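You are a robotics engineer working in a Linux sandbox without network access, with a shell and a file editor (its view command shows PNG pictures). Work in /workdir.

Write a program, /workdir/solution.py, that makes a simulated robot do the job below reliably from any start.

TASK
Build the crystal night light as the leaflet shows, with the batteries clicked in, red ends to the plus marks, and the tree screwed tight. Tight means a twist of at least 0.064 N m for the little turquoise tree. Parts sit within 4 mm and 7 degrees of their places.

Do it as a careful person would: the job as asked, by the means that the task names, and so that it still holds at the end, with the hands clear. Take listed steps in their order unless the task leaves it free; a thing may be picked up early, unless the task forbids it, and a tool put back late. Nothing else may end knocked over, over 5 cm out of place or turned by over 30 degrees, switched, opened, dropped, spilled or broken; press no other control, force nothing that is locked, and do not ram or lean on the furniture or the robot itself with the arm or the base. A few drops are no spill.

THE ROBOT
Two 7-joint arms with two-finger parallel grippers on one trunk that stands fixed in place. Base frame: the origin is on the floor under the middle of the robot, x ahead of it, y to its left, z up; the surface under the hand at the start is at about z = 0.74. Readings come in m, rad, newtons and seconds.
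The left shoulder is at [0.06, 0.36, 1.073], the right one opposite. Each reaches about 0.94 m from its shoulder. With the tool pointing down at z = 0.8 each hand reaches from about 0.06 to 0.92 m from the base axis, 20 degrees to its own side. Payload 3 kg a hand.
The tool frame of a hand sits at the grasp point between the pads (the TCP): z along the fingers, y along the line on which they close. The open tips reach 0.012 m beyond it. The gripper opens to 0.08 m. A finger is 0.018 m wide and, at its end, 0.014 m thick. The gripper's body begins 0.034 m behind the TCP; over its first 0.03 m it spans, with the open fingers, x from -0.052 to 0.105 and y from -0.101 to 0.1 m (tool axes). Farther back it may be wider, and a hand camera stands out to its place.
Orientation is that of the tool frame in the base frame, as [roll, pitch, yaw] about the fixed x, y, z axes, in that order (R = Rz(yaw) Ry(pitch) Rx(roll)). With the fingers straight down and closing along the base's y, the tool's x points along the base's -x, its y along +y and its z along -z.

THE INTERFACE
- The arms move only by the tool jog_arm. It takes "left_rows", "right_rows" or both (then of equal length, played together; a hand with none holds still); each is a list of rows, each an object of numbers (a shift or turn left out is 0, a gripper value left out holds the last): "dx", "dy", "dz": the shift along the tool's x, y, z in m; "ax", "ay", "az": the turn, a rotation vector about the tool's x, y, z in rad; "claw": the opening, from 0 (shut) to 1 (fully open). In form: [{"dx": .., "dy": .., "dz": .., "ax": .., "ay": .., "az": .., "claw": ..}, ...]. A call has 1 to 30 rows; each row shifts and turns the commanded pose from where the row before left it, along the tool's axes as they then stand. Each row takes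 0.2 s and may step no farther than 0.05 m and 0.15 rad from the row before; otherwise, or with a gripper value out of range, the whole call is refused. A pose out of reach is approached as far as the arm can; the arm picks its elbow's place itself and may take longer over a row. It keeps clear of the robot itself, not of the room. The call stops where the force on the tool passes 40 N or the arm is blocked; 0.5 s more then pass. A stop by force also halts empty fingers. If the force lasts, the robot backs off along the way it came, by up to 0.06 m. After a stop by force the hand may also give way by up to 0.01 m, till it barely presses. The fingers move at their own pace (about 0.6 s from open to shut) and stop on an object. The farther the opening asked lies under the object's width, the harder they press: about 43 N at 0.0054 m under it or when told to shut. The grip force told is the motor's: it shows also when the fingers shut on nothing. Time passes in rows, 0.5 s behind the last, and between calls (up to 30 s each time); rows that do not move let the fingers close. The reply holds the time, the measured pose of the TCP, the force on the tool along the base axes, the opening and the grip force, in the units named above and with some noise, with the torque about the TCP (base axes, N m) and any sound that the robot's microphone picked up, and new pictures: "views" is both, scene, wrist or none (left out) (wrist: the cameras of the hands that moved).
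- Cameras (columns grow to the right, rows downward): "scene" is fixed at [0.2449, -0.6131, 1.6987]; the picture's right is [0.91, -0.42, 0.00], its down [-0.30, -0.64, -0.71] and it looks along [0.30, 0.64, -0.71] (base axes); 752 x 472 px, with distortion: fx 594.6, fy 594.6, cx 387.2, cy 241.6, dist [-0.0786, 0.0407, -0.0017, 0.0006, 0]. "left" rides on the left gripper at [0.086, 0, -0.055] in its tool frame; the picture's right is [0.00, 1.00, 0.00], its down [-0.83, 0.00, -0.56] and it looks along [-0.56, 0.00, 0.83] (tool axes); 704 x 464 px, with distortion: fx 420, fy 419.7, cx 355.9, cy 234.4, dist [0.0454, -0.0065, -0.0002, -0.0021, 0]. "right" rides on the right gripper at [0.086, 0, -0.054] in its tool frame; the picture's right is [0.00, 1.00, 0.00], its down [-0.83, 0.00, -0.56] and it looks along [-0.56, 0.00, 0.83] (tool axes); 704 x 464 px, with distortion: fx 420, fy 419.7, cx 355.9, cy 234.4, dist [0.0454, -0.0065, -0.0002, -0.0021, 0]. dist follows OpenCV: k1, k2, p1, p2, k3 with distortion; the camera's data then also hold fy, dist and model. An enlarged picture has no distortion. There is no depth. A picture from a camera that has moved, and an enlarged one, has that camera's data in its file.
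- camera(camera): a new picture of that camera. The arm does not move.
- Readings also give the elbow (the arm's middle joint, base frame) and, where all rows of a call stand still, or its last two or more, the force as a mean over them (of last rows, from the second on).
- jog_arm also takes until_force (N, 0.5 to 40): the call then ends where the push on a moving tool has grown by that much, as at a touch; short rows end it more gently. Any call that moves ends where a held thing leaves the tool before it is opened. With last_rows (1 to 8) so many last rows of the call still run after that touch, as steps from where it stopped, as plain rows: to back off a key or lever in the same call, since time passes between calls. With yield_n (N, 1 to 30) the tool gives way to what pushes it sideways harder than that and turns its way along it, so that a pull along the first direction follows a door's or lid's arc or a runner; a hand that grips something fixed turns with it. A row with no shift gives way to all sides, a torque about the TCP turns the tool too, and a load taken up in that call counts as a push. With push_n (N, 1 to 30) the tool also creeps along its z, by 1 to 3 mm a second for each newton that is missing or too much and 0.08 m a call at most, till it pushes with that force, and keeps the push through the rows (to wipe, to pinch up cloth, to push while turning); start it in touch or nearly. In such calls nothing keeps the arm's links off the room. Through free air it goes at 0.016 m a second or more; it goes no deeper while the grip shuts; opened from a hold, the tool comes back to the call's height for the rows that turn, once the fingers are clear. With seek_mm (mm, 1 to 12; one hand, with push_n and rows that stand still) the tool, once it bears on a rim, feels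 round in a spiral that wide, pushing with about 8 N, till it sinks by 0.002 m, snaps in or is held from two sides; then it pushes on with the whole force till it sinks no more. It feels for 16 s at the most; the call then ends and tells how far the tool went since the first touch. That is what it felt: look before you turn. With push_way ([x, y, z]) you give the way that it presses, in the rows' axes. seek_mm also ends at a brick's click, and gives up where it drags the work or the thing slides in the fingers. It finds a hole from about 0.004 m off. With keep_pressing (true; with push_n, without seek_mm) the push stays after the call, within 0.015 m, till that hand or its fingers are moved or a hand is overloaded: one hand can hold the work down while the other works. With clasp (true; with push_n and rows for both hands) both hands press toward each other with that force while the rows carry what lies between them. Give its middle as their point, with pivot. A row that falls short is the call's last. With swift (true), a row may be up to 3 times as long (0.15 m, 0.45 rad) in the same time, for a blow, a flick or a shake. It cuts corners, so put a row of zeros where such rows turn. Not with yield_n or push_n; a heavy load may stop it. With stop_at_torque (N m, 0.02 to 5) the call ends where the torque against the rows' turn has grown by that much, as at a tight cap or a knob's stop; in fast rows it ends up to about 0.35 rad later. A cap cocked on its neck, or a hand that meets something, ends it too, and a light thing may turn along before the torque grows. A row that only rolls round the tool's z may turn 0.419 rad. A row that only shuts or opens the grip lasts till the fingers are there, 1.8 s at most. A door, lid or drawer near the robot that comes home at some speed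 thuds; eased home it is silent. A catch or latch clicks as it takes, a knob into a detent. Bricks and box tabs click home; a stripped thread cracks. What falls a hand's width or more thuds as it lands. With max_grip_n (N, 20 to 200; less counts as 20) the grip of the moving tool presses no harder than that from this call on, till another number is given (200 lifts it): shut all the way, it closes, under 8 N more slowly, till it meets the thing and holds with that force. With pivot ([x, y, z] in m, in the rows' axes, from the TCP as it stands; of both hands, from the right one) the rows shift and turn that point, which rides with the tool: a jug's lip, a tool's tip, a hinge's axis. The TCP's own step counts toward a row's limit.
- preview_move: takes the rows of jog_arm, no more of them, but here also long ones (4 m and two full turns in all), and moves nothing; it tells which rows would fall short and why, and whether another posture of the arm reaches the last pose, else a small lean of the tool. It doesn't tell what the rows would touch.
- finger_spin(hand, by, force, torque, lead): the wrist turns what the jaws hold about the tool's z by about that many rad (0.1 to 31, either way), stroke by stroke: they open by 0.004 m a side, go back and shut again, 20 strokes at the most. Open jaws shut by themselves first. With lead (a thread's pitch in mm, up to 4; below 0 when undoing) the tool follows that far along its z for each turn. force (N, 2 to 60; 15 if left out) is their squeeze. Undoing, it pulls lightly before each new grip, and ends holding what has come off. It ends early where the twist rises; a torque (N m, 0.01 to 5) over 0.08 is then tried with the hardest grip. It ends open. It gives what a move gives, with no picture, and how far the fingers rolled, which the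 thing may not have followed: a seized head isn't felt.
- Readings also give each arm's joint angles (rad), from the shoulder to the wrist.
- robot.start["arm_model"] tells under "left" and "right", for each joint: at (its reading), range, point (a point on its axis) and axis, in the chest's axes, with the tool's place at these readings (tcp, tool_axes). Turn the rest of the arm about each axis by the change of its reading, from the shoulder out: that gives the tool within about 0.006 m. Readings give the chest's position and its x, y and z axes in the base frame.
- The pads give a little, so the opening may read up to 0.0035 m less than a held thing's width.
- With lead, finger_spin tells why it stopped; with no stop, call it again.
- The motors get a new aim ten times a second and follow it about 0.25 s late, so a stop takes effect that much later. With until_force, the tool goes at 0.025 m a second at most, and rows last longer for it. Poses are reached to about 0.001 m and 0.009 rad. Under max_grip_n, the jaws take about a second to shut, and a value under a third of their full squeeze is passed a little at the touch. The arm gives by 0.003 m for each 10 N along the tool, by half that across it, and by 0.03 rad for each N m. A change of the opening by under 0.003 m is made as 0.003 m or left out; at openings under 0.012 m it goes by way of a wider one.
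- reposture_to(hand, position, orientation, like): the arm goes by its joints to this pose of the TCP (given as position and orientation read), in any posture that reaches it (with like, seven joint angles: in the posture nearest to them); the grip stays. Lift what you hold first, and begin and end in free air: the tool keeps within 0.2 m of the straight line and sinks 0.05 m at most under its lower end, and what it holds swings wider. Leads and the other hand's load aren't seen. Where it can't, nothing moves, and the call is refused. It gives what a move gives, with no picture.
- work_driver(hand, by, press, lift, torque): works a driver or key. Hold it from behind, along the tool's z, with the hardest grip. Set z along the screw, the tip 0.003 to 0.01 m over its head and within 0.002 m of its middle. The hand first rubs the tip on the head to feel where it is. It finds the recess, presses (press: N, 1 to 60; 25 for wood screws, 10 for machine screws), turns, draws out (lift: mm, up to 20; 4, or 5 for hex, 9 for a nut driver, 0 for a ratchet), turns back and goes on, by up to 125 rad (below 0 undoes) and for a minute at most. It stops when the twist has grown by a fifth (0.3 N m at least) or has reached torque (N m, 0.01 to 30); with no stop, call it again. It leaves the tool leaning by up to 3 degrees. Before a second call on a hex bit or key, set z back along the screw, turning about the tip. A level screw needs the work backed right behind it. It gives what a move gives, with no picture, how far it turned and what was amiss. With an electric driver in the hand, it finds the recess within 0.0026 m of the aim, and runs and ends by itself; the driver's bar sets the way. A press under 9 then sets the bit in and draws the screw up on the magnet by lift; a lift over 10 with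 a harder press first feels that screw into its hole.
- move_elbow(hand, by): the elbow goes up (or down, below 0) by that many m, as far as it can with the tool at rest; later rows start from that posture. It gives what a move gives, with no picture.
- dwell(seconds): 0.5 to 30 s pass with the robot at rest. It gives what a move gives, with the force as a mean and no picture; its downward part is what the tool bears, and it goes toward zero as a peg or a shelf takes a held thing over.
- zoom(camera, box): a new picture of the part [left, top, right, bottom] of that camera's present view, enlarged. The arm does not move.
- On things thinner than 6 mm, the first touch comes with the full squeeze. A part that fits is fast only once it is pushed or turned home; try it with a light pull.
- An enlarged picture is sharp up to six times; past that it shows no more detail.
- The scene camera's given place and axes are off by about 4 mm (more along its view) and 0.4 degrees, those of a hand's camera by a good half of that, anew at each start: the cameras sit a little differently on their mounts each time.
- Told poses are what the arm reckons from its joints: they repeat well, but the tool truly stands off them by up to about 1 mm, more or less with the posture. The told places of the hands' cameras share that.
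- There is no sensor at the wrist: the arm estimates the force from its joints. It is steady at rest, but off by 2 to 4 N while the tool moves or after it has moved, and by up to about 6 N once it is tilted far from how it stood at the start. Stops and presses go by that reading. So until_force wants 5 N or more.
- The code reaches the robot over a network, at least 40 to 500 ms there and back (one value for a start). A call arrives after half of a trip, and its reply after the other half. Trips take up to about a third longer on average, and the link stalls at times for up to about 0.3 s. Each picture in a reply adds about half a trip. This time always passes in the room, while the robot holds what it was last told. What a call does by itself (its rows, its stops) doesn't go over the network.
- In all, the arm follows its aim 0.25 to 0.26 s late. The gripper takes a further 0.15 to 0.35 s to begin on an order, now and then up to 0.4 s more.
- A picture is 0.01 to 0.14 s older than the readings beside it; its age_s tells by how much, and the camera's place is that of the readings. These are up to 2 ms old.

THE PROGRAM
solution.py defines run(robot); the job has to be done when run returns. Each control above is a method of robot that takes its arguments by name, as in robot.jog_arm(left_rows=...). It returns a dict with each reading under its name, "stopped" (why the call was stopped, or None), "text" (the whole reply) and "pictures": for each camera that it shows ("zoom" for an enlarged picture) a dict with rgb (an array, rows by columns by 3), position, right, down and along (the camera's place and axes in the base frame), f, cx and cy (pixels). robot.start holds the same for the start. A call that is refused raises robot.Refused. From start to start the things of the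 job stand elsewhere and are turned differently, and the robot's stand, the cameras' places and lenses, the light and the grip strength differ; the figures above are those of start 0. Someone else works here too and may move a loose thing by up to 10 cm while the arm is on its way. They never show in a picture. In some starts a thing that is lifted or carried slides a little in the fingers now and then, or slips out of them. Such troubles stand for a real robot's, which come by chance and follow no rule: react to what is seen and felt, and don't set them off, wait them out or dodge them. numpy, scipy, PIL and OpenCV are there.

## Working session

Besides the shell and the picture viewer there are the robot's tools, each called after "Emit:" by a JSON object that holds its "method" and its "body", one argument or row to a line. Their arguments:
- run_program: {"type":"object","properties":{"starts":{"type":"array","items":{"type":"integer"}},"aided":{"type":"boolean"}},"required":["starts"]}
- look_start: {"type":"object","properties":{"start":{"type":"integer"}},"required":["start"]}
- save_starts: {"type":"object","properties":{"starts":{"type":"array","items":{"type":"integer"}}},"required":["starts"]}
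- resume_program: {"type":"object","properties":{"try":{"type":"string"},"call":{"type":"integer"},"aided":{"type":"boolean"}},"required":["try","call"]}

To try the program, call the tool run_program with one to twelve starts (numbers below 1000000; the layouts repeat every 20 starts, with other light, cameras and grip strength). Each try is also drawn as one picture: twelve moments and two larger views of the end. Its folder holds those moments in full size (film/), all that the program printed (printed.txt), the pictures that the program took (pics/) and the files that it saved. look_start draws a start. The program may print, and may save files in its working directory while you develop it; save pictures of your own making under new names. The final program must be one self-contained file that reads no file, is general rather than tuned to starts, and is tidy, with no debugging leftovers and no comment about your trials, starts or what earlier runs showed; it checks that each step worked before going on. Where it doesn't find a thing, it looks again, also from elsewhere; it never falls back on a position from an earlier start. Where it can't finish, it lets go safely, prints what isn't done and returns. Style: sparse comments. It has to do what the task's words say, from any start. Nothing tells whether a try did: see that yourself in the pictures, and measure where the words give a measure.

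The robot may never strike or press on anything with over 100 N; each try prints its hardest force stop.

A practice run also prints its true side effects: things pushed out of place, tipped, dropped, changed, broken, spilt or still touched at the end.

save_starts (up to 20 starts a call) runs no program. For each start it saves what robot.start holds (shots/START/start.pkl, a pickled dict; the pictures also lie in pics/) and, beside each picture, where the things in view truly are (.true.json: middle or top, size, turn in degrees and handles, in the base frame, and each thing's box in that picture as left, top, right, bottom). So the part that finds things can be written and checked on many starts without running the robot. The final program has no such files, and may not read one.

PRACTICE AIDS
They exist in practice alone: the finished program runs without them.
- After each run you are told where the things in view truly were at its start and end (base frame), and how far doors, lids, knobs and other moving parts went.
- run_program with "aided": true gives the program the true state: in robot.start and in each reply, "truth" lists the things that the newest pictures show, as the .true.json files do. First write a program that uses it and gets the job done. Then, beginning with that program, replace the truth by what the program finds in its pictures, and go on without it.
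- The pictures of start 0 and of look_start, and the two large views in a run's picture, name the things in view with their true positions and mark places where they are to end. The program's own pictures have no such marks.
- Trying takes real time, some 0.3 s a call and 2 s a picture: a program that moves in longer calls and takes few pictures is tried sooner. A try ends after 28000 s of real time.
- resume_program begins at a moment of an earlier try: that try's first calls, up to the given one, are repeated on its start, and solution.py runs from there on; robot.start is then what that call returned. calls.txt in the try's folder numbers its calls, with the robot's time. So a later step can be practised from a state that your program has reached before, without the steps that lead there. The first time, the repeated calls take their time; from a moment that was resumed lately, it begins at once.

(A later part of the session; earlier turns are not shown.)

```bash
cd /workdir; cat src/c_parts.py src/d_arm.py src/e4.py dev.py mont.py
```

```text
# ---------------------------------------------------------------- the kit (sizes in mm)

# shapes: what shows in pictures; solids: boxes to keep clear of; grip: squeeze in N.
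Kind = namedtuple('Kind', 'name shapes solids grip')
BAYS = (0, -30, 30)
PINS = ((39, 18), (39, -18), (-39, -18))
SOCKETS = tuple(product((-33, 33), repeat=2))


def plus_mark(x, y, z):
    arm = np.array([(5.5, 1.25), (1.25, 1.25), (1.25, 5.5)])
    xy = np.vstack([arm @ np.linalg.matrix_power([[0, 1], [-1, 0]], k) for k in range(4)])
    return np.column_stack([xy + (x, y), np.full(12, z)]) * MM


def make_base():
    shapes = [Shape(slab(65.3, 65.3, 0.7, 16.7), 'wood'),
              Shape(np.vstack([slab(48.2, 48.2, 16.7, 19.5), slab(45.5, 45.5, 19.5, 21.7)]), 'cool')]
    solids = [slab(66, 66, 0, 16.7), slab(48.5, 48.5, 0, 21.7)]
    for y in BAYS:
        shapes += [Shape(plus_mark(37.4, y + 0.9, 21.7), 'red', loop=True),
                   Shape(slab(4.25, 1, 21.7, 21.7, -37.2, y), 'light')]
        for side in (-1, 1):
            shapes += [Shape(slab(1.45, 5.9, 21.7, 34.7, side * 27.6, y), None, True),
                       Shape(slab(1.45, 5.9, 34.7, 34.8, side * 27.6, y), 'light', True)]
            solids += [slab(3, 10.5, 0, 31, side * 17, y), slab(1.5, 6, 0, 34.7, side * 27.6, y)]
    for x, y in PINS:
        shapes += [Shape(rod(3.95, 21.7, 41.4, x, y, 16), 'brass', True),
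                   Shape(rod(2, 41.4, 48, x, y, 8), None, True)]
        solids.append(slab(4, 4, 0, 48, x, y))
    shapes.append(Shape(rod(4, 21.7, 41.4, -39, 18, 12), None, True))
    return Kind('base', shapes, solids + [slab(4, 4, 0, 41.4, -39, 18)], 0)


def make_board():
    shapes = [Shape(slab(44.8, 39.7, 0, 1.9), 'green'), Shape(slab(12.7, 8.5, 1.9, 11.8), 'dark', True)]
    shapes += [Shape(ring(5.2, 1.9, x, y), 'gold') for x, y in PINS]
    shapes += [Shape(slab(3.45, 3.45, 1.9, 3.2, x, y), 'gold', True) for x, y in SOCKETS]
    return Kind('board', shapes, [slab(45, 40, 0, 2), slab(13, 9, 0, 12)], 30)


def make_cover():
    shapes = [Shape(slab(53.9, 53.9, 37.6, 49.5), 'white'), Shape(rod(11.9, 49.5, 61.8), 'brass', True),
              Shape(rod(3, 61.8, 71, n=8), None, True)]
    shapes += [Shape(ring(8.5, 49.5, x, y), 'dark') for x, y in SOCKETS]
    return Kind('cover', shapes, [slab(54, 54, 0, 49.5), slab(11, 11, 0, 62), slab(3, 3, 0, 71)], 60)


def make_case():
    shapes = [Shape(rod(11.6, 150.5, 163.5), 'brass', True)]
    for a in (-56.6, 56.6):
        for z in (0, 141.2):
            shapes += [Shape(slab(55, 1.6, z, z + 3.3, 0, a), 'copper', True),
                       Shape(slab(1.6, 55, z, z + 3.3, a, 0), 'copper', True)]
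        shapes += [Shape(slab(1.65, 1.65, 0, 144.5, a, b), 'copper', True) for b in (-56.7, 56.7)]
    return Kind('case', shapes, [slab(58.3, 58.3, 0, 144.5), slab(11, 11, 0, 164)], 60)


def make_tree():
    crown = np.vstack([ring(24.5 * np.cos(a), 56.3 + 12 * np.sin(a), n=20) for a in np.linspace(-1.4, 1.4, 7)])
    shapes = [Shape(rod(12.7, 0.4, 11.6), 'brass', True), Shape(crown, 'teal', True),
              Shape(rod(3.5, 12, 46, n=8), None, True)]
    return Kind('tree', shapes, [slab(12, 12, 0, 12), slab(4, 4, 0, 50), slab(24, 24, 44, 69)], 40)


BASE, BOARD, COVER, CASE, TREE = make_base(), make_board(), make_cover(), make_case(), make_tree()
BATTERY = Kind('battery', [Shape(rod(7.16, -25.2, 12.5), 'blue', True), Shape(rod(7.16, 12.5, 23.5), 'red', True),
                           Shape(rod(2.7, 23.5, 25.2, n=8), None, True)], [slab(7, 7, -25.2, 25.2)], 40)
CRYSTAL = Kind('crystal', [Shape(np.vstack([rod(8, 0.3, 27, n=6), ring(0.5, 37.2, n=6)]), 'pink', True)],
               [slab(7.5, 7.5, 0, 38)], 30)

# The leaflet leans back from the middle of its lower edge.
LEAFLET_LEAN = 28 * DEG
LEAFLET = Kind('leaflet', [Shape(cuboid([0], (-210, 210), (2, 300)), 'light')],
               [cuboid((0, 30), (-212, 212), (-20, 302))], 0)


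# ---------------------------------------------------------------- the arm

DOWN = turn(Y, np.pi)
CAMERA = pose((0.086, 0, -0.055)) @ turn(Y, -34.2 * DEG) @ turn(Z, np.pi / 2)
TIP = 11 * MM


def skin(box, spacing):
    """Points on the faces of a box."""
    low, high = box.min(0), box.max(0)
    grid = np.array(list(product(*[np.linspace(a, b, int(np.ceil((b - a) / spacing)) + 1)
                                   for a, b in zip(low, high)])))
    return grid[(np.isclose(grid, low) | np.isclose(grid, high)).any(1)]


def finger_boxes(width):
    inner = width / 2 / MM
    return [cuboid(xs, (side * (inner + a), side * (inner + b)), zs) for side in (-1, 1)
            for xs, a, b, zs in (((-9, 9), 0, 14, (-8, TIP / MM)), ((-10, 10), 9, 21, (-17, -8)),
                                 ((-11, 11), 11, 27, (-36, -17)))]


def hand_balls(width):
    """The hand as rows of x, y, z and the room that each point wants."""
    pieces = [(skin(box, 6 * MM), 0.8 * MM) for box in finger_boxes(width)]
    pieces += [(skin(cuboid((-21, 21), (-99, 99), (-37, -37)), 7.5 * MM), 3.5 * MM),
               (skin(cuboid((-23, 23), (-102, 102), (-150, -50)), 20 * MM), 4 * MM),
               (skin(cuboid((-52, -30), (-17, 17), (-83, -46)), 12 * MM), 3 * MM),
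               (carry(CAMERA, skin(cuboid((-17, 17), (-12, 12), (-25, 1)), 12 * MM)), 4 * MM),
               (np.array([(0, 0, -z) for z in (0.135, 0.16, 0.19, 0.22, 0.245)]), 56 * MM)]
    return np.vstack([np.column_stack([points, np.full(len(points), room)]) for points, room in pieces])


class Chain:
    """Kinematics of the left arm, for many postures at once."""

    def __init__(self, start):
        model = start['arm_model']['left']
        chest = pose(start['chest position'], np.transpose(start['chest axes']))
        self.rest = np.array(model['at'])
        self.low, self.high = np.transpose(model['range'])
        self.points = carry(chest, model['point'])
        self.axes = unit(np.array(model['axis']) @ chest[:3, :3].T)
        self.tool = chest @ pose(model['tcp'], Rotation.from_matrix(np.transpose(model['tool_axes'])).as_matrix())
        shoulder, upper, elbow, wrist = self.points[[0, 2, 3, 4]]
        hinge, back, side = self.axes[3:6]
        balls = [(3, (shoulder + upper) / 2, 75), (3, upper, 70), (3, elbow + 0.055 * hinge, 75),
                 (3, elbow - 0.055 * hinge, 75), (4, wrist + 0.37 * back, 75), (4, wrist + 0.3 * back, 72),
                 (5, wrist + 0.22 * back, 68), (5, wrist + 0.15 * back - 0.065 * side, 55),
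                 (5, wrist + 0.07 * back - 0.085 * side, 52), (5, wrist - 0.075 * side, 66), (5, wrist, 66)]
        self.ball_links, self.ball_points, radii = map(np.array, zip(*balls))
        self.ball_radii = radii * MM

    def links(self, q):
        frames = [np.tile(np.eye(4), (len(q), 1, 1))]
        for point, axis, angle in zip(self.points, self.axes, (q - self.rest).T):
            joint = frames[0].copy()
            joint[:, :3, :3] = Rotation.from_rotvec(angle[:, None] * axis).as_matrix()
            joint[:, :3, 3] = point - joint[:, :3, :3] @ point
            frames.append(frames[-1] @ joint)
        return np.stack(frames, 1)

    def tools(self, q):
        return self.links(q)[:, 7] @ self.tool

    def balls(self, q):
        links = self.links(q)[:, self.ball_links]
        return np.einsum('nkij,kj->nki', links[..., :3, :3], self.ball_points) + links[..., :3, 3]

    def solve(self, targets, q, rounds=25):
        """Postures near q that reach the targets, and which of them do."""
        for _ in range(rounds):
            links = self.links(q)
            tools = links[:, 7] @ self.tool
            twist = Rotation.from_matrix(targets[:, :3, :3] @ tools[:, :3, :3].swapaxes(1, 2)).as_rotvec()
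            error = np.hstack([targets[:, :3, 3] - tools[:, :3, 3], 0.25 * twist])
            axes = np.einsum('nkij,kj->nki', links[:, :7, :3, :3], self.axes)
            points = np.einsum('nkij,kj->nki', links[:, :7, :3, :3], self.points) + links[:, :7, :3, 3]
            J = np.concatenate([np.cross(axes, tools[:, None, :3, 3] - points), 0.25 * axes], 2)
            ease = np.clip(np.minimum(q - self.low, self.high - q) / 0.5, 0.15, 1)[..., None] ** 2
            step = (ease * J @ np.linalg.solve(J.swapaxes(1, 2) @ (ease * J) + 1e-4 * np.eye(6), error[..., None]))[..., 0]
            step /= np.maximum(np.abs(step).max(1, keepdims=True) / 0.4, 1)
            q = np.clip(q + step, self.low + 0.06, self.high - 0.06)
        return q, np.linalg.norm(error, axis=1) < 0.5 * MM

    def seeds(self, target):
        """Postures to start from: the elbow up, or swung toward the middle or away from it."""
        offset = target[:3, 3] - self.points[0]
        bearing = np.arctan2(offset[1], offset[0])
        roll = (yaw_of(target @ DOWN) - bearing + 0.8 + np.pi) % (2 * np.pi) - np.pi - 0.8
        return np.array([(a - bearing, b, c, 2.2, d, 1.0, roll + e) for a, b, c, d, e in (
            (0, 0.2, 0, 0, 0), (0.9, 0.5, -0.7, 0.4, 0), (1.4, 0.8, -1.3, 0.9, -0.4), (1.7, 1.2, -1.6, 1.3, -0.6),
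            (-0.7, 0.4, 0.6, -0.3, 0))])

    def strain(self, q):
        room = np.minimum(q - self.low, self.high - q) - (0, 0, 0, 0, 0, 0.25, 0)
        lift = self.balls(q)[:, 2:4, 2].mean(1) - self.points[0, 2]
        return 2 * np.exp(-room / 0.15).sum(1) + 2 * np.exp(-(q[:, 3] - 0.45) / 0.2) + 3 * (0.33 - lift)

import pickle
def run(robot):
    chain = Chain(robot.start)
    out = dict(truth=robot.start.get('truth'), pics=[], start={k: v for k, v in robot.start.items() if k != 'pictures'})
    e = lambda T: dict(position=T[:3, 3].tolist(), orientation=Rotation.from_matrix(T[:3, :3]).as_euler('xyz').tolist())
    robot.reposture_to(hand='right', **e(shift(0.38, -0.48, 1.12) @ DOWN))
    for x, y, pitch in ((0.5, 0.36, 25), (0.37, 0.32, 0), (0.37, 0.05, 0), (0.52, 0.05, 15)):
        T = shift(x, y, 1.19) @ turn(Y, (34.2 - pitch) * DEG) @ DOWN @ pose(-CAMERA[:3, 3])
        s = chain.seeds(T)
        q, ok = chain.solve(np.tile(T, (len(s), 1, 1)), s)
        k = np.argmin(chain.strain(q) + 100 * ~ok)
        r = robot.reposture_to(hand='left', like=q[k].tolist(), **e(T))
        r = robot.jog_arm(left_rows=[{}], views='wrist')
        print(ok, np.round(np.array(r['left_joint angles']) - q[k], 2), r['time_s'])
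        out['pics'].append(r['pictures']['left'])
        out['truth'] = out['truth'] + r['truth']
    pickle.dump(out, open('pics.pkl', 'wb'))
import pickle, json, glob, os, sys, numpy as np, cv2
from mont import mont
np.set_printoptions(precision=2, suppress=True, linewidth=160)
def load(*names):
    g = {}
    for n in names or sorted(glob.glob('/workdir/src/[a-z]_*.py')):
        exec(compile(open(n).read(), n, 'exec'), g)
    return g
def overlay(g, view, model, T, reach=0.001, im=None, up=1):
    if im is None:
        im = cv2.resize(np.clip(view.rgb, 0, 255).astype(np.uint8)[..., ::-1], None, fx=up, fy=up, interpolation=cv2.INTER_CUBIC).copy()
    e = g['find_edges'](view, model, T, reach)
    px = (view.project(g['carry'](T, e.points)) + .5) * up - .5
    m = np.abs(g['misfit'](view, e, T))
    for p, f, r in zip(px, e.found, m):
        cv2.circle(im, tuple(np.int32(p * 8)), 8, (0, 255, 0) if f and r < reach / 2 else (0, 0, 255), -1, cv2.LINE_AA, 3)
    return im
import cv2, sys, numpy as np
def mont(ims, cols, out, scale=1.0, labels=None):
    ims=[cv2.imread(i) if isinstance(i,str) else i for i in ims]
    ims=[cv2.cvtColor(i,cv2.COLOR_GRAY2BGR) if i.ndim==2 else i for i in ims]
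    if scale!=1: ims=[cv2.resize(i,None,fx=scale,fy=scale,interpolation=cv2.INTER_AREA if scale<1 else cv2.INTER_CUBIC) for i in ims]
    h=max(i.shape[0] for i in ims); w=max(i.shape[1] for i in ims)
    rows=(len(ims)+cols-1)//cols
    M=np.zeros((rows*h,cols*w,3),np.uint8)
    for k,i in enumerate(ims):
        y,x=k//cols*h,k%cols*w
        M[y:y+i.shape[0],x:x+i.shape[1]]=i
        if labels: cv2.putText(M,str(labels[k]),(x+4,y+16),0,0.5,(0,255,255),1)
    cv2.imwrite(out,M,[cv2.IMWRITE_JPEG_QUALITY,92] if out.endswith('jpg') else [])
if __name__=='__main__':
    mont(sys.argv[4:],int(sys.argv[2]),sys.argv[1],float(sys.argv[3]),[a.split('/')[-1][:-4] for a in sys.argv[4:]])
```

Emit:
{"method": "run_program", "body": {
  "starts": [0,1,2,3,4,5,6,7,8,9],
  "aided": true
}}

```text
start 0: the program ran to its end; ended at 14 s after 9 calls; force stops 0; side effects: none; picture: runs/006_start0/film.png
truly, at the start (base frame, m): weighted lamp base middle [0.592, 0.222, 0.764], turned 4.0 degrees; green lamp board middle [0.465, 0.427, 0.746], turned -149.0 degrees; lamp cover middle [0.618, 0.423, 0.775], turned -103.0 degrees; rose quartz crystal middle [0.413, 0.329, 0.759], turned 55.0 degrees; rose quartz crystal middle [0.393, 0.228, 0.759], turned -120.0 degrees; rose quartz crystal middle [0.734, 0.161, 0.759], turned -49.0 degrees; rose quartz crystal middle [0.572, -0.062, 0.759], turned 94.0 degrees; clear case middle [0.794, 0.472, 0.822], turned -51.0 degrees; blue battery middle [0.456, 0.142, 0.747], turned -29.0 degrees; blue battery middle [0.709, 0.01, 0.747], turned -71.0 degrees; blue battery middle [0.589, -0.025, 0.747], turned 12.0 degrees; little turquoise tree middle [0.464, 0.268, 0.761], turned -2.0 degrees; crystal block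 middle [0.606, 0.05, 0.748], turned -90.0 degrees; battery rest middle [0.476, 0.075, 0.748], turned -90.0 degrees; stand shelf middle [0.534, -0.215, 0.758], turned -90.0 degrees; stand shelf middle [0.456, -0.215, 0.758], turned -90.0 degrees
truly, at the end (base frame, m): weighted lamp base middle [0.592, 0.222, 0.764], turned 4.0 degrees; green lamp board middle [0.465, 0.427, 0.746], turned -149.0 degrees; lamp cover middle [0.618, 0.423, 0.775], turned -103.0 degrees; rose quartz crystal middle [0.413, 0.329, 0.759], turned 55.0 degrees; rose quartz crystal middle [0.393, 0.228, 0.759], turned -120.0 degrees; rose quartz crystal middle [0.734, 0.161, 0.759], turned -49.0 degrees; rose quartz crystal middle [0.572, -0.062, 0.759], turned 94.0 degrees; clear case middle [0.794, 0.472, 0.822], turned -51.0 degrees; blue battery middle [0.456, 0.142, 0.747], turned -29.0 degrees; blue battery middle [0.709, 0.01, 0.747], turned -71.0 degrees; blue battery middle [0.589, -0.025, 0.747], turned 12.0 degrees; little turquoise tree middle [0.464, 0.268, 0.761], turned -2.0 degrees; crystal block middle [0.606, 0.05, 0.748], turned -90.0 degrees; battery rest middle [0.476, 0.075, 0.748], turned -90.0 degrees; stepped side middle [0.583, -0.601, 0.85], turned -90.0 degrees; leaflet middle [0.866, 0.158, 0.873], turned -91.0 degrees
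[ True  True  True  True  True] [ 0.02 -0.   -0.02  0.   -0.   -0.   -0.  ] 5.7
[ True  True  True  True  True] [-0.03  0.    0.03  0.    0.   -0.   -0.  ] 8.2
[ True  True  True  True  True] [-0.14 -0.    0.14  0.01 -0.   -0.01  0.01] 11.0
[ True  True  True  True  True] [-0.01  0.    0.01 -0.   -0.    0.   -0.  ] 13.7

start 1: the program ran to its end; ended at 12 s after 9 calls; force stops 0; side effects: none; picture: runs/006_start1/film.png
truly, at the start (base frame, m): weighted lamp base middle [0.426, 0.199, 0.764], turned -91.0 degrees; green lamp board middle [0.308, 0.374, 0.746], turned -97.0 degrees; lamp cover middle [0.462, 0.439, 0.775], turned 13.0 degrees; rose quartz crystal middle [0.526, 0.123, 0.759], turned -154.0 degrees; rose quartz crystal middle [0.371, 0.002, 0.759], turned 45.0 degrees; rose quartz crystal middle [0.283, 0.141, 0.759], turned -109.0 degrees; rose quartz crystal middle [0.312, 0.198, 0.759], turned -174.0 degrees; clear case middle [0.619, 0.414, 0.822], turned -169.0 degrees; blue battery middle [0.375, -0.092, 0.747], turned -28.0 degrees; blue battery middle [0.5, -0.057, 0.747], turned 12.0 degrees; blue battery middle [0.243, 0.077, 0.747], turned 117.0 degrees; little turquoise tree middle [0.291, -0.029, 0.761], turned 119.0 degrees; crystal block middle [0.456, 0.05, 0.748], turned -90.0 degrees; green sign middle [0.531, -0.215, 0.779], turned -90.0 degrees; stand shelf middle [0.462, -0.215, 0.758], turned -90.0 degrees; shelf rest middle [0.411, -0.215, 0.754], turned -90.0 degrees
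truly, at the end (base frame, m): weighted lamp base middle [0.426, 0.199, 0.764], turned -91.0 degrees; green lamp board middle [0.308, 0.374, 0.746], turned -97.0 degrees; lamp cover middle [0.462, 0.439, 0.775], turned 13.0 degrees; rose quartz crystal middle [0.526, 0.123, 0.759], turned -154.0 degrees; rose quartz crystal middle [0.371, 0.002, 0.759], turned 45.0 degrees; rose quartz crystal middle [0.283, 0.141, 0.759], turned -109.0 degrees; rose quartz crystal middle [0.312, 0.198, 0.759], turned -174.0 degrees; clear case middle [0.619, 0.414, 0.822], turned -169.0 degrees; blue battery middle [0.375, -0.092, 0.747], turned -28.0 degrees; blue battery middle [0.5, -0.057, 0.747], turned 12.0 degrees; blue battery middle [0.243, 0.077, 0.747], turned 117.0 degrees; little turquoise tree middle [0.291, -0.029, 0.761], turned 119.0 degrees; leaflet middle [0.736, 0.113, 0.873], turned -94.0 degrees; stepped side middle [0.433, -0.601, 0.85], turned -90.0 degrees; stepped side middle [0.433, -0.649, 0.85], turned -90.0 degrees; walnut stand base middle [0.433, -0.45, 0.749], turned -90.0 degrees
[ True  True  True  True  True] [-0.16 -0.    0.16  0.    0.01 -0.   -0.  ] 4.4
[ True  True  True  True  True] [-0.01 -0.    0.01  0.    0.01 -0.   -0.  ] 6.8
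[ True  True  True  True  True] [-0.28  0.    0.29  0.   -0.01 -0.01  0.01] 9.3
[ True  True  True  True  True] [-0.02  0.    0.02 -0.   -0.    0.   -0.  ] 11.8

start 2: the program ran to its end; ended at 16 s after 9 calls; force stops 0; side effects: none; picture: runs/006_start2/film.png
truly, at the start (base frame, m): weighted lamp base middle [0.458, 0.256, 0.764], turned -88.0 degrees; green lamp board middle [0.337, 0.516, 0.746], turned -153.0 degrees; lamp cover middle [0.284, 0.378, 0.775], turned -178.0 degrees; rose quartz crystal middle [0.351, 0.188, 0.759], turned -12.0 degrees; rose quartz crystal middle [0.455, 0.38, 0.759], turned 56.0 degrees; rose quartz crystal middle [0.466, -0.015, 0.759], turned -149.0 degrees; rose quartz crystal middle [0.395, 0.41, 0.759], turned -178.0 degrees; clear case middle [0.518, 0.485, 0.822], turned 105.0 degrees; blue battery middle [0.247, 0.255, 0.747], turned -21.0 degrees; blue battery middle [0.267, 0.187, 0.747], turned 61.0 degrees; blue battery middle [0.456, 0.028, 0.747], turned 23.0 degrees; little turquoise tree middle [0.347, 0.02, 0.761], turned 95.0 degrees; crystal block middle [0.456, 0.1, 0.748], turned -90.0 degrees; leaflet middle [0.687, 0.149, 0.873], turned -85.0 degrees; battery rest middle [0.326, 0.125, 0.748], turned -90.0 degrees; green sign middle [0.531, -0.165, 0.779], turned -90.0 degrees
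truly, at the end (base frame, m): weighted lamp base middle [0.458, 0.256, 0.764], turned -88.0 degrees; green lamp board middle [0.337, 0.516, 0.746], turned -153.0 degrees; lamp cover middle [0.284, 0.378, 0.775], turned -178.0 degrees; rose quartz crystal middle [0.351, 0.188, 0.759], turned -12.0 degrees; rose quartz crystal middle [0.455, 0.38, 0.759], turned 56.0 degrees; rose quartz crystal middle [0.466, -0.015, 0.759], turned -149.0 degrees; rose quartz crystal middle [0.395, 0.41, 0.759], turned -178.0 degrees; clear case middle [0.518, 0.485, 0.822], turned 105.0 degrees; blue battery middle [0.247, 0.255, 0.747], turned -21.0 degrees; blue battery middle [0.267, 0.187, 0.747], turned 61.0 degrees; blue battery middle [0.456, 0.028, 0.747], turned 23.0 degrees; little turquoise tree middle [0.347, 0.02, 0.761], turned 95.0 degrees; leaflet middle [0.687, 0.149, 0.873], turned -85.0 degrees; stepped side middle [0.433, -0.551, 0.85], turned -90.0 degrees; stepped side middle [0.433, -0.599, 0.85], turned -90.0 degrees; walnut stand base middle [0.433, -0.4, 0.749], turned -90.0 degrees
[ True  True  True  True  True] [-0.05  0.    0.04  0.    0.    0.    0.  ] 6.2
[ True  True  True  True  True] [-0.01  0.    0.01  0.    0.01 -0.   -0.  ] 8.6
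[ True  True  True  True  True] [-0.29  0.    0.29  0.   -0.01 -0.01  0.01] 12.1
[ True  True  True  True  True] [-0.02 -0.    0.02 -0.   -0.01  0.    0.01] 15.6

start 3: the program ran to its end; ended at 12 s after 9 calls; force stops 0; side effects: none; picture: runs/006_start3/film.png
truly, at the start (base frame, m): weighted lamp base middle [0.378, 0.168, 0.764], turned 171.0 degrees; green lamp board middle [0.52, 0.217, 0.746], turned 89.0 degrees; lamp cover middle [0.481, 0.36, 0.775], turned 112.0 degrees; rose quartz crystal middle [0.429, -0.104, 0.759], turned -56.0 degrees; rose quartz crystal middle [0.468, -0.136, 0.759], turned 15.0 degrees; rose quartz crystal middle [0.564, 0.123, 0.759], turned -79.0 degrees; rose quartz crystal middle [0.592, -0.013, 0.759], turned -112.0 degrees; clear case middle [0.65, 0.417, 0.822], turned 41.0 degrees; blue battery middle [0.602, 0.062, 0.747], turned 62.0 degrees; blue battery middle [0.59, 0.225, 0.747], turned -18.0 degrees; blue battery middle [0.495, 0.106, 0.747], turned -80.0 degrees; little turquoise tree middle [0.314, -0.068, 0.761], turned 147.0 degrees; crystal block middle [0.506, 0.0, 0.748], turned -90.0 degrees; battery rest middle [0.376, 0.025, 0.748], turned -90.0 degrees; green sign middle [0.581, -0.265, 0.779], turned -90.0 degrees; stand shelf middle [0.512, -0.265, 0.758], turned -90.0 degrees
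truly, at the end (base frame, m): weighted lamp base middle [0.378, 0.168, 0.764], turned 171.0 degrees; green lamp board middle [0.52, 0.217, 0.746], turned 89.0 degrees; lamp cover middle [0.481, 0.36, 0.775], turned 112.0 degrees; rose quartz crystal middle [0.429, -0.104, 0.759], turned -56.0 degrees; rose quartz crystal middle [0.468, -0.136, 0.759], turned 15.0 degrees; rose quartz crystal middle [0.564, 0.123, 0.759], turned -79.0 degrees; rose quartz crystal middle [0.592, -0.013, 0.759], turned -112.0 degrees; clear case middle [0.65, 0.417, 0.822], turned 41.0 degrees; blue battery middle [0.602, 0.062, 0.747], turned 62.0 degrees; blue battery middle [0.59, 0.225, 0.747], turned -18.0 degrees; blue battery middle [0.495, 0.106, 0.747], turned -80.0 degrees; little turquoise tree middle [0.314, -0.068, 0.761], turned 147.0 degrees; leaflet middle [0.755, 0.024, 0.873], turned -86.0 degrees; crystal block middle [0.506, 0.0, 0.748], turned -90.0 degrees; stepped side middle [0.483, -0.651, 0.85], turned -90.0 degrees; walnut stand base middle [0.483, -0.5, 0.749], turned -90.0 degrees
[ True  True  True  True  True] [-0.03 -0.    0.02  0.    0.   -0.   -0.  ] 4.3
[ True  True  True  True  True] [-0. -0.  0.  0.  0. -0.  0.] 6.7
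[ True  True  True  True  True] [-0.28  0.    0.28 -0.   -0.01 -0.    0.01] 9.4
[ True  True  True  True  True] [-0.02 -0.    0.02  0.   -0.01 -0.01  0.01] 12.1

start 4: the program ran to its end; ended at 11 s after 9 calls; force stops 0; side effects: none; picture: runs/006_start4/film.png
truly, at the start (base frame, m): weighted lamp base middle [0.439, 0.157, 0.764], turned -103.0 degrees; green lamp board middle [0.415, 0.458, 0.746], turned 80.0 degrees; lamp cover middle [0.606, 0.41, 0.775], turned -125.0 degrees; rose quartz crystal middle [0.383, 0.266, 0.759], turned 158.0 degrees; rose quartz crystal middle [0.607, -0.031, 0.759], turned 101.0 degrees; rose quartz crystal middle [0.481, 0.262, 0.759], turned -150.0 degrees; rose quartz crystal middle [0.572, -0.103, 0.759], turned 137.0 degrees; clear case middle [0.789, 0.385, 0.822], turned 40.0 degrees; blue battery middle [0.384, 0.336, 0.747], turned -121.0 degrees; blue battery middle [0.587, 0.103, 0.747], turned 65.0 degrees; blue battery middle [0.573, 0.16, 0.747], turned 175.0 degrees; little turquoise tree middle [0.462, -0.087, 0.761], turned 12.0 degrees; green sign middle [0.581, -0.265, 0.779], turned -90.0 degrees; leaflet middle [0.747, 0.063, 0.873], turned -93.0 degrees; crystal block middle [0.506, 0.0, 0.748], turned -90.0 degrees; stand shelf middle [0.512, -0.265, 0.758], turned -90.0 degrees
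truly, at the end (base frame, m): weighted lamp base middle [0.439, 0.157, 0.764], turned -103.0 degrees; green lamp board middle [0.415, 0.458, 0.746], turned 80.0 degrees; lamp cover middle [0.606, 0.41, 0.775], turned -125.0 degrees; rose quartz crystal middle [0.383, 0.266, 0.759], turned 158.0 degrees; rose quartz crystal middle [0.607, -0.031, 0.759], turned 101.0 degrees; rose quartz crystal middle [0.481, 0.262, 0.759], turned -150.0 degrees; rose quartz crystal middle [0.572, -0.103, 0.759], turned 137.0 degrees; clear case middle [0.789, 0.385, 0.822], turned 40.0 degrees; blue battery middle [0.384, 0.336, 0.747], turned -121.0 degrees; blue battery middle [0.587, 0.103, 0.747], turned 65.0 degrees; blue battery middle [0.573, 0.16, 0.747], turned 175.0 degrees; little turquoise tree middle [0.462, -0.087, 0.761], turned 12.0 degrees; leaflet middle [0.747, 0.063, 0.873], turned -93.0 degrees; crystal block middle [0.506, 0.0, 0.748], turned -90.0 degrees; stepped side middle [0.483, -0.651, 0.85], turned -90.0 degrees; walnut stand base middle [0.483, -0.5, 0.749], turned -90.0 degrees
[ True  True  True  True  True] [-0.11 -0.    0.11  0.    0.01 -0.   -0.  ] 4.4
[ True  True  True  True  True] [-0.03  0.    0.02 -0.    0.    0.   -0.  ] 6.4
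[ True  True  True  True  True] [-0.13  0.    0.13 -0.   -0.01  0.    0.01] 8.8
[ True  True  True  True  True] [ 0.01  0.   -0.01 -0.    0.01  0.    0.  ] 11.2

start 5: the program ran to its end; ended at 12 s after 9 calls; force stops 0; side effects: none; picture: runs/006_start5/film.png
truly, at the start (base frame, m): weighted lamp base middle [0.36, 0.142, 0.764], turned -166.0 degrees; green lamp board middle [0.359, 0.361, 0.746], turned 141.0 degrees; lamp cover middle [0.496, 0.327, 0.775], turned -98.0 degrees; rose quartz crystal middle [0.638, 0.062, 0.759], turned -174.0 degrees; rose quartz crystal middle [0.381, -0.083, 0.759], turned 103.0 degrees; rose quartz crystal middle [0.5, 0.08, 0.759], turned 141.0 degrees; rose quartz crystal middle [0.535, 0.205, 0.759], turned -1.0 degrees; clear case middle [0.698, 0.441, 0.822], turned -95.0 degrees; blue battery middle [0.495, 0.209, 0.747], turned 102.0 degrees; blue battery middle [0.298, -0.04, 0.747], turned -57.0 degrees; blue battery middle [0.57, 0.081, 0.747], turned -79.0 degrees; little turquoise tree middle [0.457, -0.103, 0.761], turned -156.0 degrees; green sign middle [0.581, -0.265, 0.779], turned -90.0 degrees; stand shelf middle [0.512, -0.265, 0.758], turned -90.0 degrees; leaflet middle [0.781, 0.043, 0.873], turned -96.0 degrees; crystal block middle [0.506, 0.0, 0.748], turned -90.0 degrees
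truly, at the end (base frame, m): weighted lamp base middle [0.36, 0.142, 0.764], turned -166.0 degrees; green lamp board middle [0.359, 0.361, 0.746], turned 141.0 degrees; lamp cover middle [0.496, 0.327, 0.775], turned -98.0 degrees; rose quartz crystal middle [0.638, 0.062, 0.759], turned -174.0 degrees; rose quartz crystal middle [0.381, -0.083, 0.759], turned 103.0 degrees; rose quartz crystal middle [0.5, 0.08, 0.759], turned 141.0 degrees; rose quartz crystal middle [0.535, 0.205, 0.759], turned -1.0 degrees; clear case middle [0.698, 0.441, 0.822], turned -95.0 degrees; blue battery middle [0.495, 0.209, 0.747], turned 102.0 degrees; blue battery middle [0.298, -0.04, 0.747], turned -57.0 degrees; blue battery middle [0.57, 0.081, 0.747], turned -79.0 degrees; little turquoise tree middle [0.457, -0.103, 0.761], turned -156.0 degrees; leaflet middle [0.781, 0.043, 0.873], turned -96.0 degrees; crystal block middle [0.506, 0.0, 0.748], turned -90.0 degrees; stepped side middle [0.483, -0.651, 0.85], turned -90.0 degrees; walnut stand base middle [0.483, -0.5, 0.749], turned -90.0 degrees
[ True  True  True  True  True] [-0.03 -0.    0.02  0.    0.   -0.01  0.  ] 4.8
[ True  True  True  True  True] [-0.01  0.    0.01 -0.   -0.    0.    0.  ] 7.0
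[ True  True  True  True  True] [-0.28  0.    0.29  0.   -0.01 -0.01  0.01] 9.7
[ True  True  True  True  True] [-0.01 -0.    0.02  0.   -0.01 -0.    0.01] 12.3

start 6: the program ran to its end; ended at 12 s after 9 calls; force stops 0; side effects: none; picture: runs/006_start6/film.png
truly, at the start (base frame, m): weighted lamp base middle [0.47, 0.161, 0.764], turned 118.0 degrees; green lamp board middle [0.304, 0.365, 0.746], turned 163.0 degrees; lamp cover middle [0.446, 0.402, 0.775], turned -168.0 degrees; rose quartz crystal middle [0.251, 0.073, 0.759], turned -144.0 degrees; rose quartz crystal middle [0.287, 0.252, 0.759], turned -90.0 degrees; rose quartz crystal middle [0.427, -0.09, 0.759], turned 46.0 degrees; rose quartz crystal middle [0.548, 0.012, 0.747], turned -14.0 degrees; clear case middle [0.668, 0.43, 0.822], turned 84.0 degrees; blue battery middle [0.241, -0.092, 0.747], turned -85.0 degrees; blue battery middle [0.498, -0.098, 0.747], turned 69.0 degrees; blue battery middle [0.279, 0.361, 0.749], turned 86.0 degrees; little turquoise tree middle [0.325, 0.151, 0.761], turned 101.0 degrees; green sign middle [0.531, -0.265, 0.779], turned -90.0 degrees; stand shelf middle [0.462, -0.265, 0.758], turned -90.0 degrees; leaflet middle [0.718, 0.114, 0.873], turned -76.0 degrees; crystal block middle [0.471, -0.002, 0.748], turned -95.0 degrees
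truly, at the end (base frame, m): weighted lamp base middle [0.47, 0.161, 0.764], turned 118.0 degrees; lamp cover middle [0.446, 0.402, 0.775], turned -168.0 degrees; rose quartz crystal middle [0.427, -0.09, 0.759], turned 46.0 degrees; rose quartz crystal middle [0.548, 0.012, 0.747], turned -14.0 degrees; clear case middle [0.668, 0.43, 0.822], turned 84.0 degrees; blue battery middle [0.498, -0.098, 0.747], turned 69.0 degrees; leaflet middle [0.718, 0.114, 0.873], turned -76.0 degrees; stepped side middle [0.433, -0.651, 0.85], turned -90.0 degrees; walnut stand base middle [0.433, -0.5, 0.749], turned -90.0 degrees; crystal block middle [0.471, -0.002, 0.748], turned -95.0 degrees; stepped side middle [0.433, -0.699, 0.85], turned -90.0 degrees; stand shelf middle [0.384, -0.265, 0.758], turned -90.0 degrees; slotted block middle [0.434, -0.675, 0.75], turned -90.0 degrees; stand shelf middle [0.306, -0.265, 0.758], turned -90.0 degrees; stand shelf middle [0.462, -0.265, 0.758], turned -90.0 degrees; green sign middle [0.531, -0.265, 0.779], turned -90.0 degrees
[ True  True  True  True  True] [-0.03 -0.    0.03  0.    0.   -0.   -0.  ] 4.9
[ True  True  True  True  True] [-0.01  0.    0.01 -0.    0.    0.    0.  ] 6.9
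[ True  True  True  True  True] [-0.29  0.    0.29  0.   -0.01 -0.01  0.01] 9.3
[ True  True  True  True  True] [-0.03  0.01  0.03 -0.01 -0.01  0.01  0.01] 11.7

start 7: the program ran to its end; ended at 14 s after 9 calls; force stops 0; side effects: none; picture: runs/006_start7/film.png
truly, at the start (base frame, m): weighted lamp base middle [0.369, 0.263, 0.764], turned 81.0 degrees; green lamp board middle [0.298, 0.421, 0.746], turned -100.0 degrees; lamp cover middle [0.428, 0.459, 0.775], turned 5.0 degrees; rose quartz crystal middle [0.587, 0.294, 0.759], turned -75.0 degrees; rose quartz crystal middle [0.486, 0.275, 0.759], turned -97.0 degrees; rose quartz crystal middle [0.51, 0.014, 0.759], turned 71.0 degrees; rose quartz crystal middle [0.471, 0.016, 0.759], turned -79.0 degrees; clear case middle [0.664, 0.484, 0.822], turned 171.0 degrees; blue battery middle [0.365, 0.076, 0.747], turned 152.0 degrees; blue battery middle [0.484, 0.217, 0.747], turned 115.0 degrees; blue battery middle [0.317, 0.397, 0.749], turned -98.0 degrees; little turquoise tree middle [0.557, 0.156, 0.761], turned 123.0 degrees; leaflet middle [0.742, 0.181, 0.873], turned -97.0 degrees; green sign middle [0.531, -0.165, 0.779], turned -90.0 degrees; leaflet middle [0.72, -0.33, 0.873], turned -90.0 degrees; stand shelf middle [0.462, -0.165, 0.758], turned -90.0 degrees
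truly, at the end (base frame, m): weighted lamp base middle [0.369, 0.263, 0.764], turned 81.0 degrees; green lamp board middle [0.298, 0.421, 0.746], turned -100.0 degrees; lamp cover middle [0.428, 0.459, 0.775], turned 5.0 degrees; rose quartz crystal middle [0.587, 0.294, 0.759], turned -75.0 degrees; rose quartz crystal middle [0.486, 0.275, 0.759], turned -97.0 degrees; rose quartz crystal middle [0.51, 0.014, 0.759], turned 71.0 degrees; rose quartz crystal middle [0.471, 0.016, 0.759], turned -79.0 degrees; clear case middle [0.664, 0.484, 0.822], turned 171.0 degrees; blue battery middle [0.365, 0.076, 0.747], turned 152.0 degrees; blue battery middle [0.484, 0.217, 0.747], turned 115.0 degrees; blue battery middle [0.317, 0.397, 0.749], turned -98.0 degrees; little turquoise tree middle [0.557, 0.156, 0.761], turned 123.0 degrees; stepped side middle [0.433, -0.551, 0.85], turned -90.0 degrees; stepped side middle [0.433, -0.599, 0.85], turned -90.0 degrees; leaflet middle [0.742, 0.181, 0.873], turned -97.0 degrees; walnut stand base middle [0.433, -0.4, 0.749], turned -90.0 degrees
[ True  True  True  True  True] [-0.06  0.    0.06 -0.    0.    0.    0.  ] 5.6
[ True  True  True  True  True] [-0.01 -0.    0.01  0.    0.   -0.    0.  ] 8.2
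[ True  True  True  True  True] [-0.28  0.    0.29  0.   -0.01 -0.01  0.01] 11.0
[ True  True  True  True  True] [-0.02  0.    0.02 -0.   -0.    0.    0.01] 13.7

start 8: the program ran to its end; ended at 15 s after 9 calls; force stops 0; side effects: none; picture: runs/006_start8/film.png
truly, at the start (base frame, m): weighted lamp base middle [0.589, 0.217, 0.764], turned 89.0 degrees; green lamp board middle [0.467, 0.434, 0.746], turned 107.0 degrees; lamp cover middle [0.612, 0.432, 0.775], turned -65.0 degrees; rose quartz crystal middle [0.393, 0.019, 0.759], turned -47.0 degrees; rose quartz crystal middle [0.419, 0.339, 0.759], turned 45.0 degrees; rose quartz crystal middle [0.402, 0.214, 0.759], turned -111.0 degrees; rose quartz crystal middle [0.467, 0.205, 0.759], turned 85.0 degrees; clear case middle [0.782, 0.432, 0.822], turned -116.0 degrees; blue battery middle [0.41, 0.16, 0.747], turned -122.0 degrees; blue battery middle [0.503, -0.086, 0.747], turned 31.0 degrees; blue battery middle [0.432, 0.272, 0.747], turned 134.0 degrees; little turquoise tree middle [0.465, -0.006, 0.761], turned 85.0 degrees; stand shelf middle [0.534, -0.215, 0.758], turned -90.0 degrees; stand shelf middle [0.612, -0.215, 0.758], turned -90.0 degrees; stand shelf middle [0.456, -0.215, 0.758], turned -90.0 degrees; shelf rest middle [0.561, -0.215, 0.754], turned -90.0 degrees
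truly, at the end (base frame, m): weighted lamp base middle [0.589, 0.217, 0.764], turned 89.0 degrees; green lamp board middle [0.467, 0.434, 0.746], turned 107.0 degrees; lamp cover middle [0.612, 0.432, 0.775], turned -65.0 degrees; rose quartz crystal middle [0.393, 0.019, 0.759], turned -47.0 degrees; rose quartz crystal middle [0.419, 0.339, 0.759], turned 45.0 degrees; rose quartz crystal middle [0.402, 0.214, 0.759], turned -111.0 degrees; rose quartz crystal middle [0.467, 0.205, 0.759], turned 85.0 degrees; clear case middle [0.782, 0.432, 0.822], turned -116.0 degrees; blue battery middle [0.41, 0.16, 0.747], turned -122.0 degrees; blue battery middle [0.503, -0.086, 0.747], turned 31.0 degrees; blue battery middle [0.432, 0.272, 0.747], turned 134.0 degrees; little turquoise tree middle [0.465, -0.006, 0.761], turned 85.0 degrees; crystal block middle [0.606, 0.05, 0.748], turned -90.0 degrees; battery rest middle [0.476, 0.075, 0.748], turned -90.0 degrees; leaflet middle [0.844, 0.098, 0.873], turned -99.0 degrees; stepped side middle [0.583, -0.601, 0.85], turned -90.0 degrees
[ True  True  True  True  True] [-0.04 -0.    0.04  0.    0.   -0.   -0.  ] 5.2
[ True  True  True  True  True] [-0.01 -0.    0.    0.    0.   -0.    0.  ] 7.6
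[ True  True  True  True  True] [-0.28  0.    0.28  0.   -0.01 -0.01  0.01] 11.9
[ True  True  True  True  True] [-0.01 -0.    0.01  0.   -0.    0.    0.01] 14.5

start 9: the program ran to its end; ended at 14 s after 9 calls; force stops 0; side effects: none; picture: runs/006_start9/film.png
truly, at the start (base frame, m): weighted lamp base middle [0.597, 0.197, 0.764], turned -87.0 degrees; green lamp board middle [0.458, 0.38, 0.746], turned -88.0 degrees; lamp cover middle [0.609, 0.4, 0.775], turned 144.0 degrees; rose quartz crystal middle [0.72, 0.007, 0.759], turned -21.0 degrees; rose quartz crystal middle [0.464, 0.236, 0.759], turned -59.0 degrees; rose quartz crystal middle [0.685, -0.019, 0.759], turned 67.0 degrees; rose quartz crystal middle [0.683, 0.058, 0.759], turned 87.0 degrees; clear case middle [0.799, 0.49, 0.822], turned -81.0 degrees; blue battery middle [0.415, 0.428, 0.747], turned 18.0 degrees; blue battery middle [0.414, 0.166, 0.747], turned -44.0 degrees; blue battery middle [0.625, -0.084, 0.747], turned -26.0 degrees; little turquoise tree middle [0.463, 0.005, 0.761], turned 89.0 degrees; battery rest middle [0.443, 0.125, 0.748], turned -88.0 degrees; stand shelf middle [0.456, -0.215, 0.758], turned -90.0 degrees; stand shelf middle [0.534, -0.215, 0.758], turned -90.0 degrees; crystal block middle [0.606, 0.05, 0.748], turned -90.0 degrees
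truly, at the end (base frame, m): weighted lamp base middle [0.597, 0.197, 0.764], turned -87.0 degrees; green lamp board middle [0.458, 0.38, 0.746], turned -88.0 degrees; lamp cover middle [0.609, 0.4, 0.775], turned 144.0 degrees; rose quartz crystal middle [0.72, 0.007, 0.759], turned -21.0 degrees; rose quartz crystal middle [0.464, 0.236, 0.759], turned -59.0 degrees; rose quartz crystal middle [0.685, -0.019, 0.759], turned 67.0 degrees; rose quartz crystal middle [0.683, 0.058, 0.759], turned 87.0 degrees; clear case middle [0.799, 0.49, 0.822], turned -81.0 degrees; blue battery middle [0.415, 0.428, 0.747], turned 18.0 degrees; blue battery middle [0.414, 0.166, 0.747], turned -44.0 degrees; blue battery middle [0.625, -0.084, 0.747], turned -26.0 degrees; little turquoise tree middle [0.463, 0.005, 0.761], turned 89.0 degrees; crystal block middle [0.606, 0.05, 0.748], turned -90.0 degrees; battery rest middle [0.443, 0.125, 0.748], turned -88.0 degrees; stepped side middle [0.583, -0.601, 0.85], turned -90.0 degrees; stepped side middle [0.583, -0.649, 0.85], turned -90.0 degrees
[ True  True  True  True  True] [-0.04 -0.    0.04  0.   -0.   -0.    0.  ] 4.6
[ True  True  True  True  True] [-0.02 -0.    0.02  0.    0.   -0.    0.  ] 7.0
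[ True  True  True  True  True] [-0.15 -0.    0.15  0.   -0.01 -0.    0.  ] 11.0
[ True  True  True  True  True] [-0.02  0.    0.02 -0.   -0.01  0.    0.  ] 13.5
```

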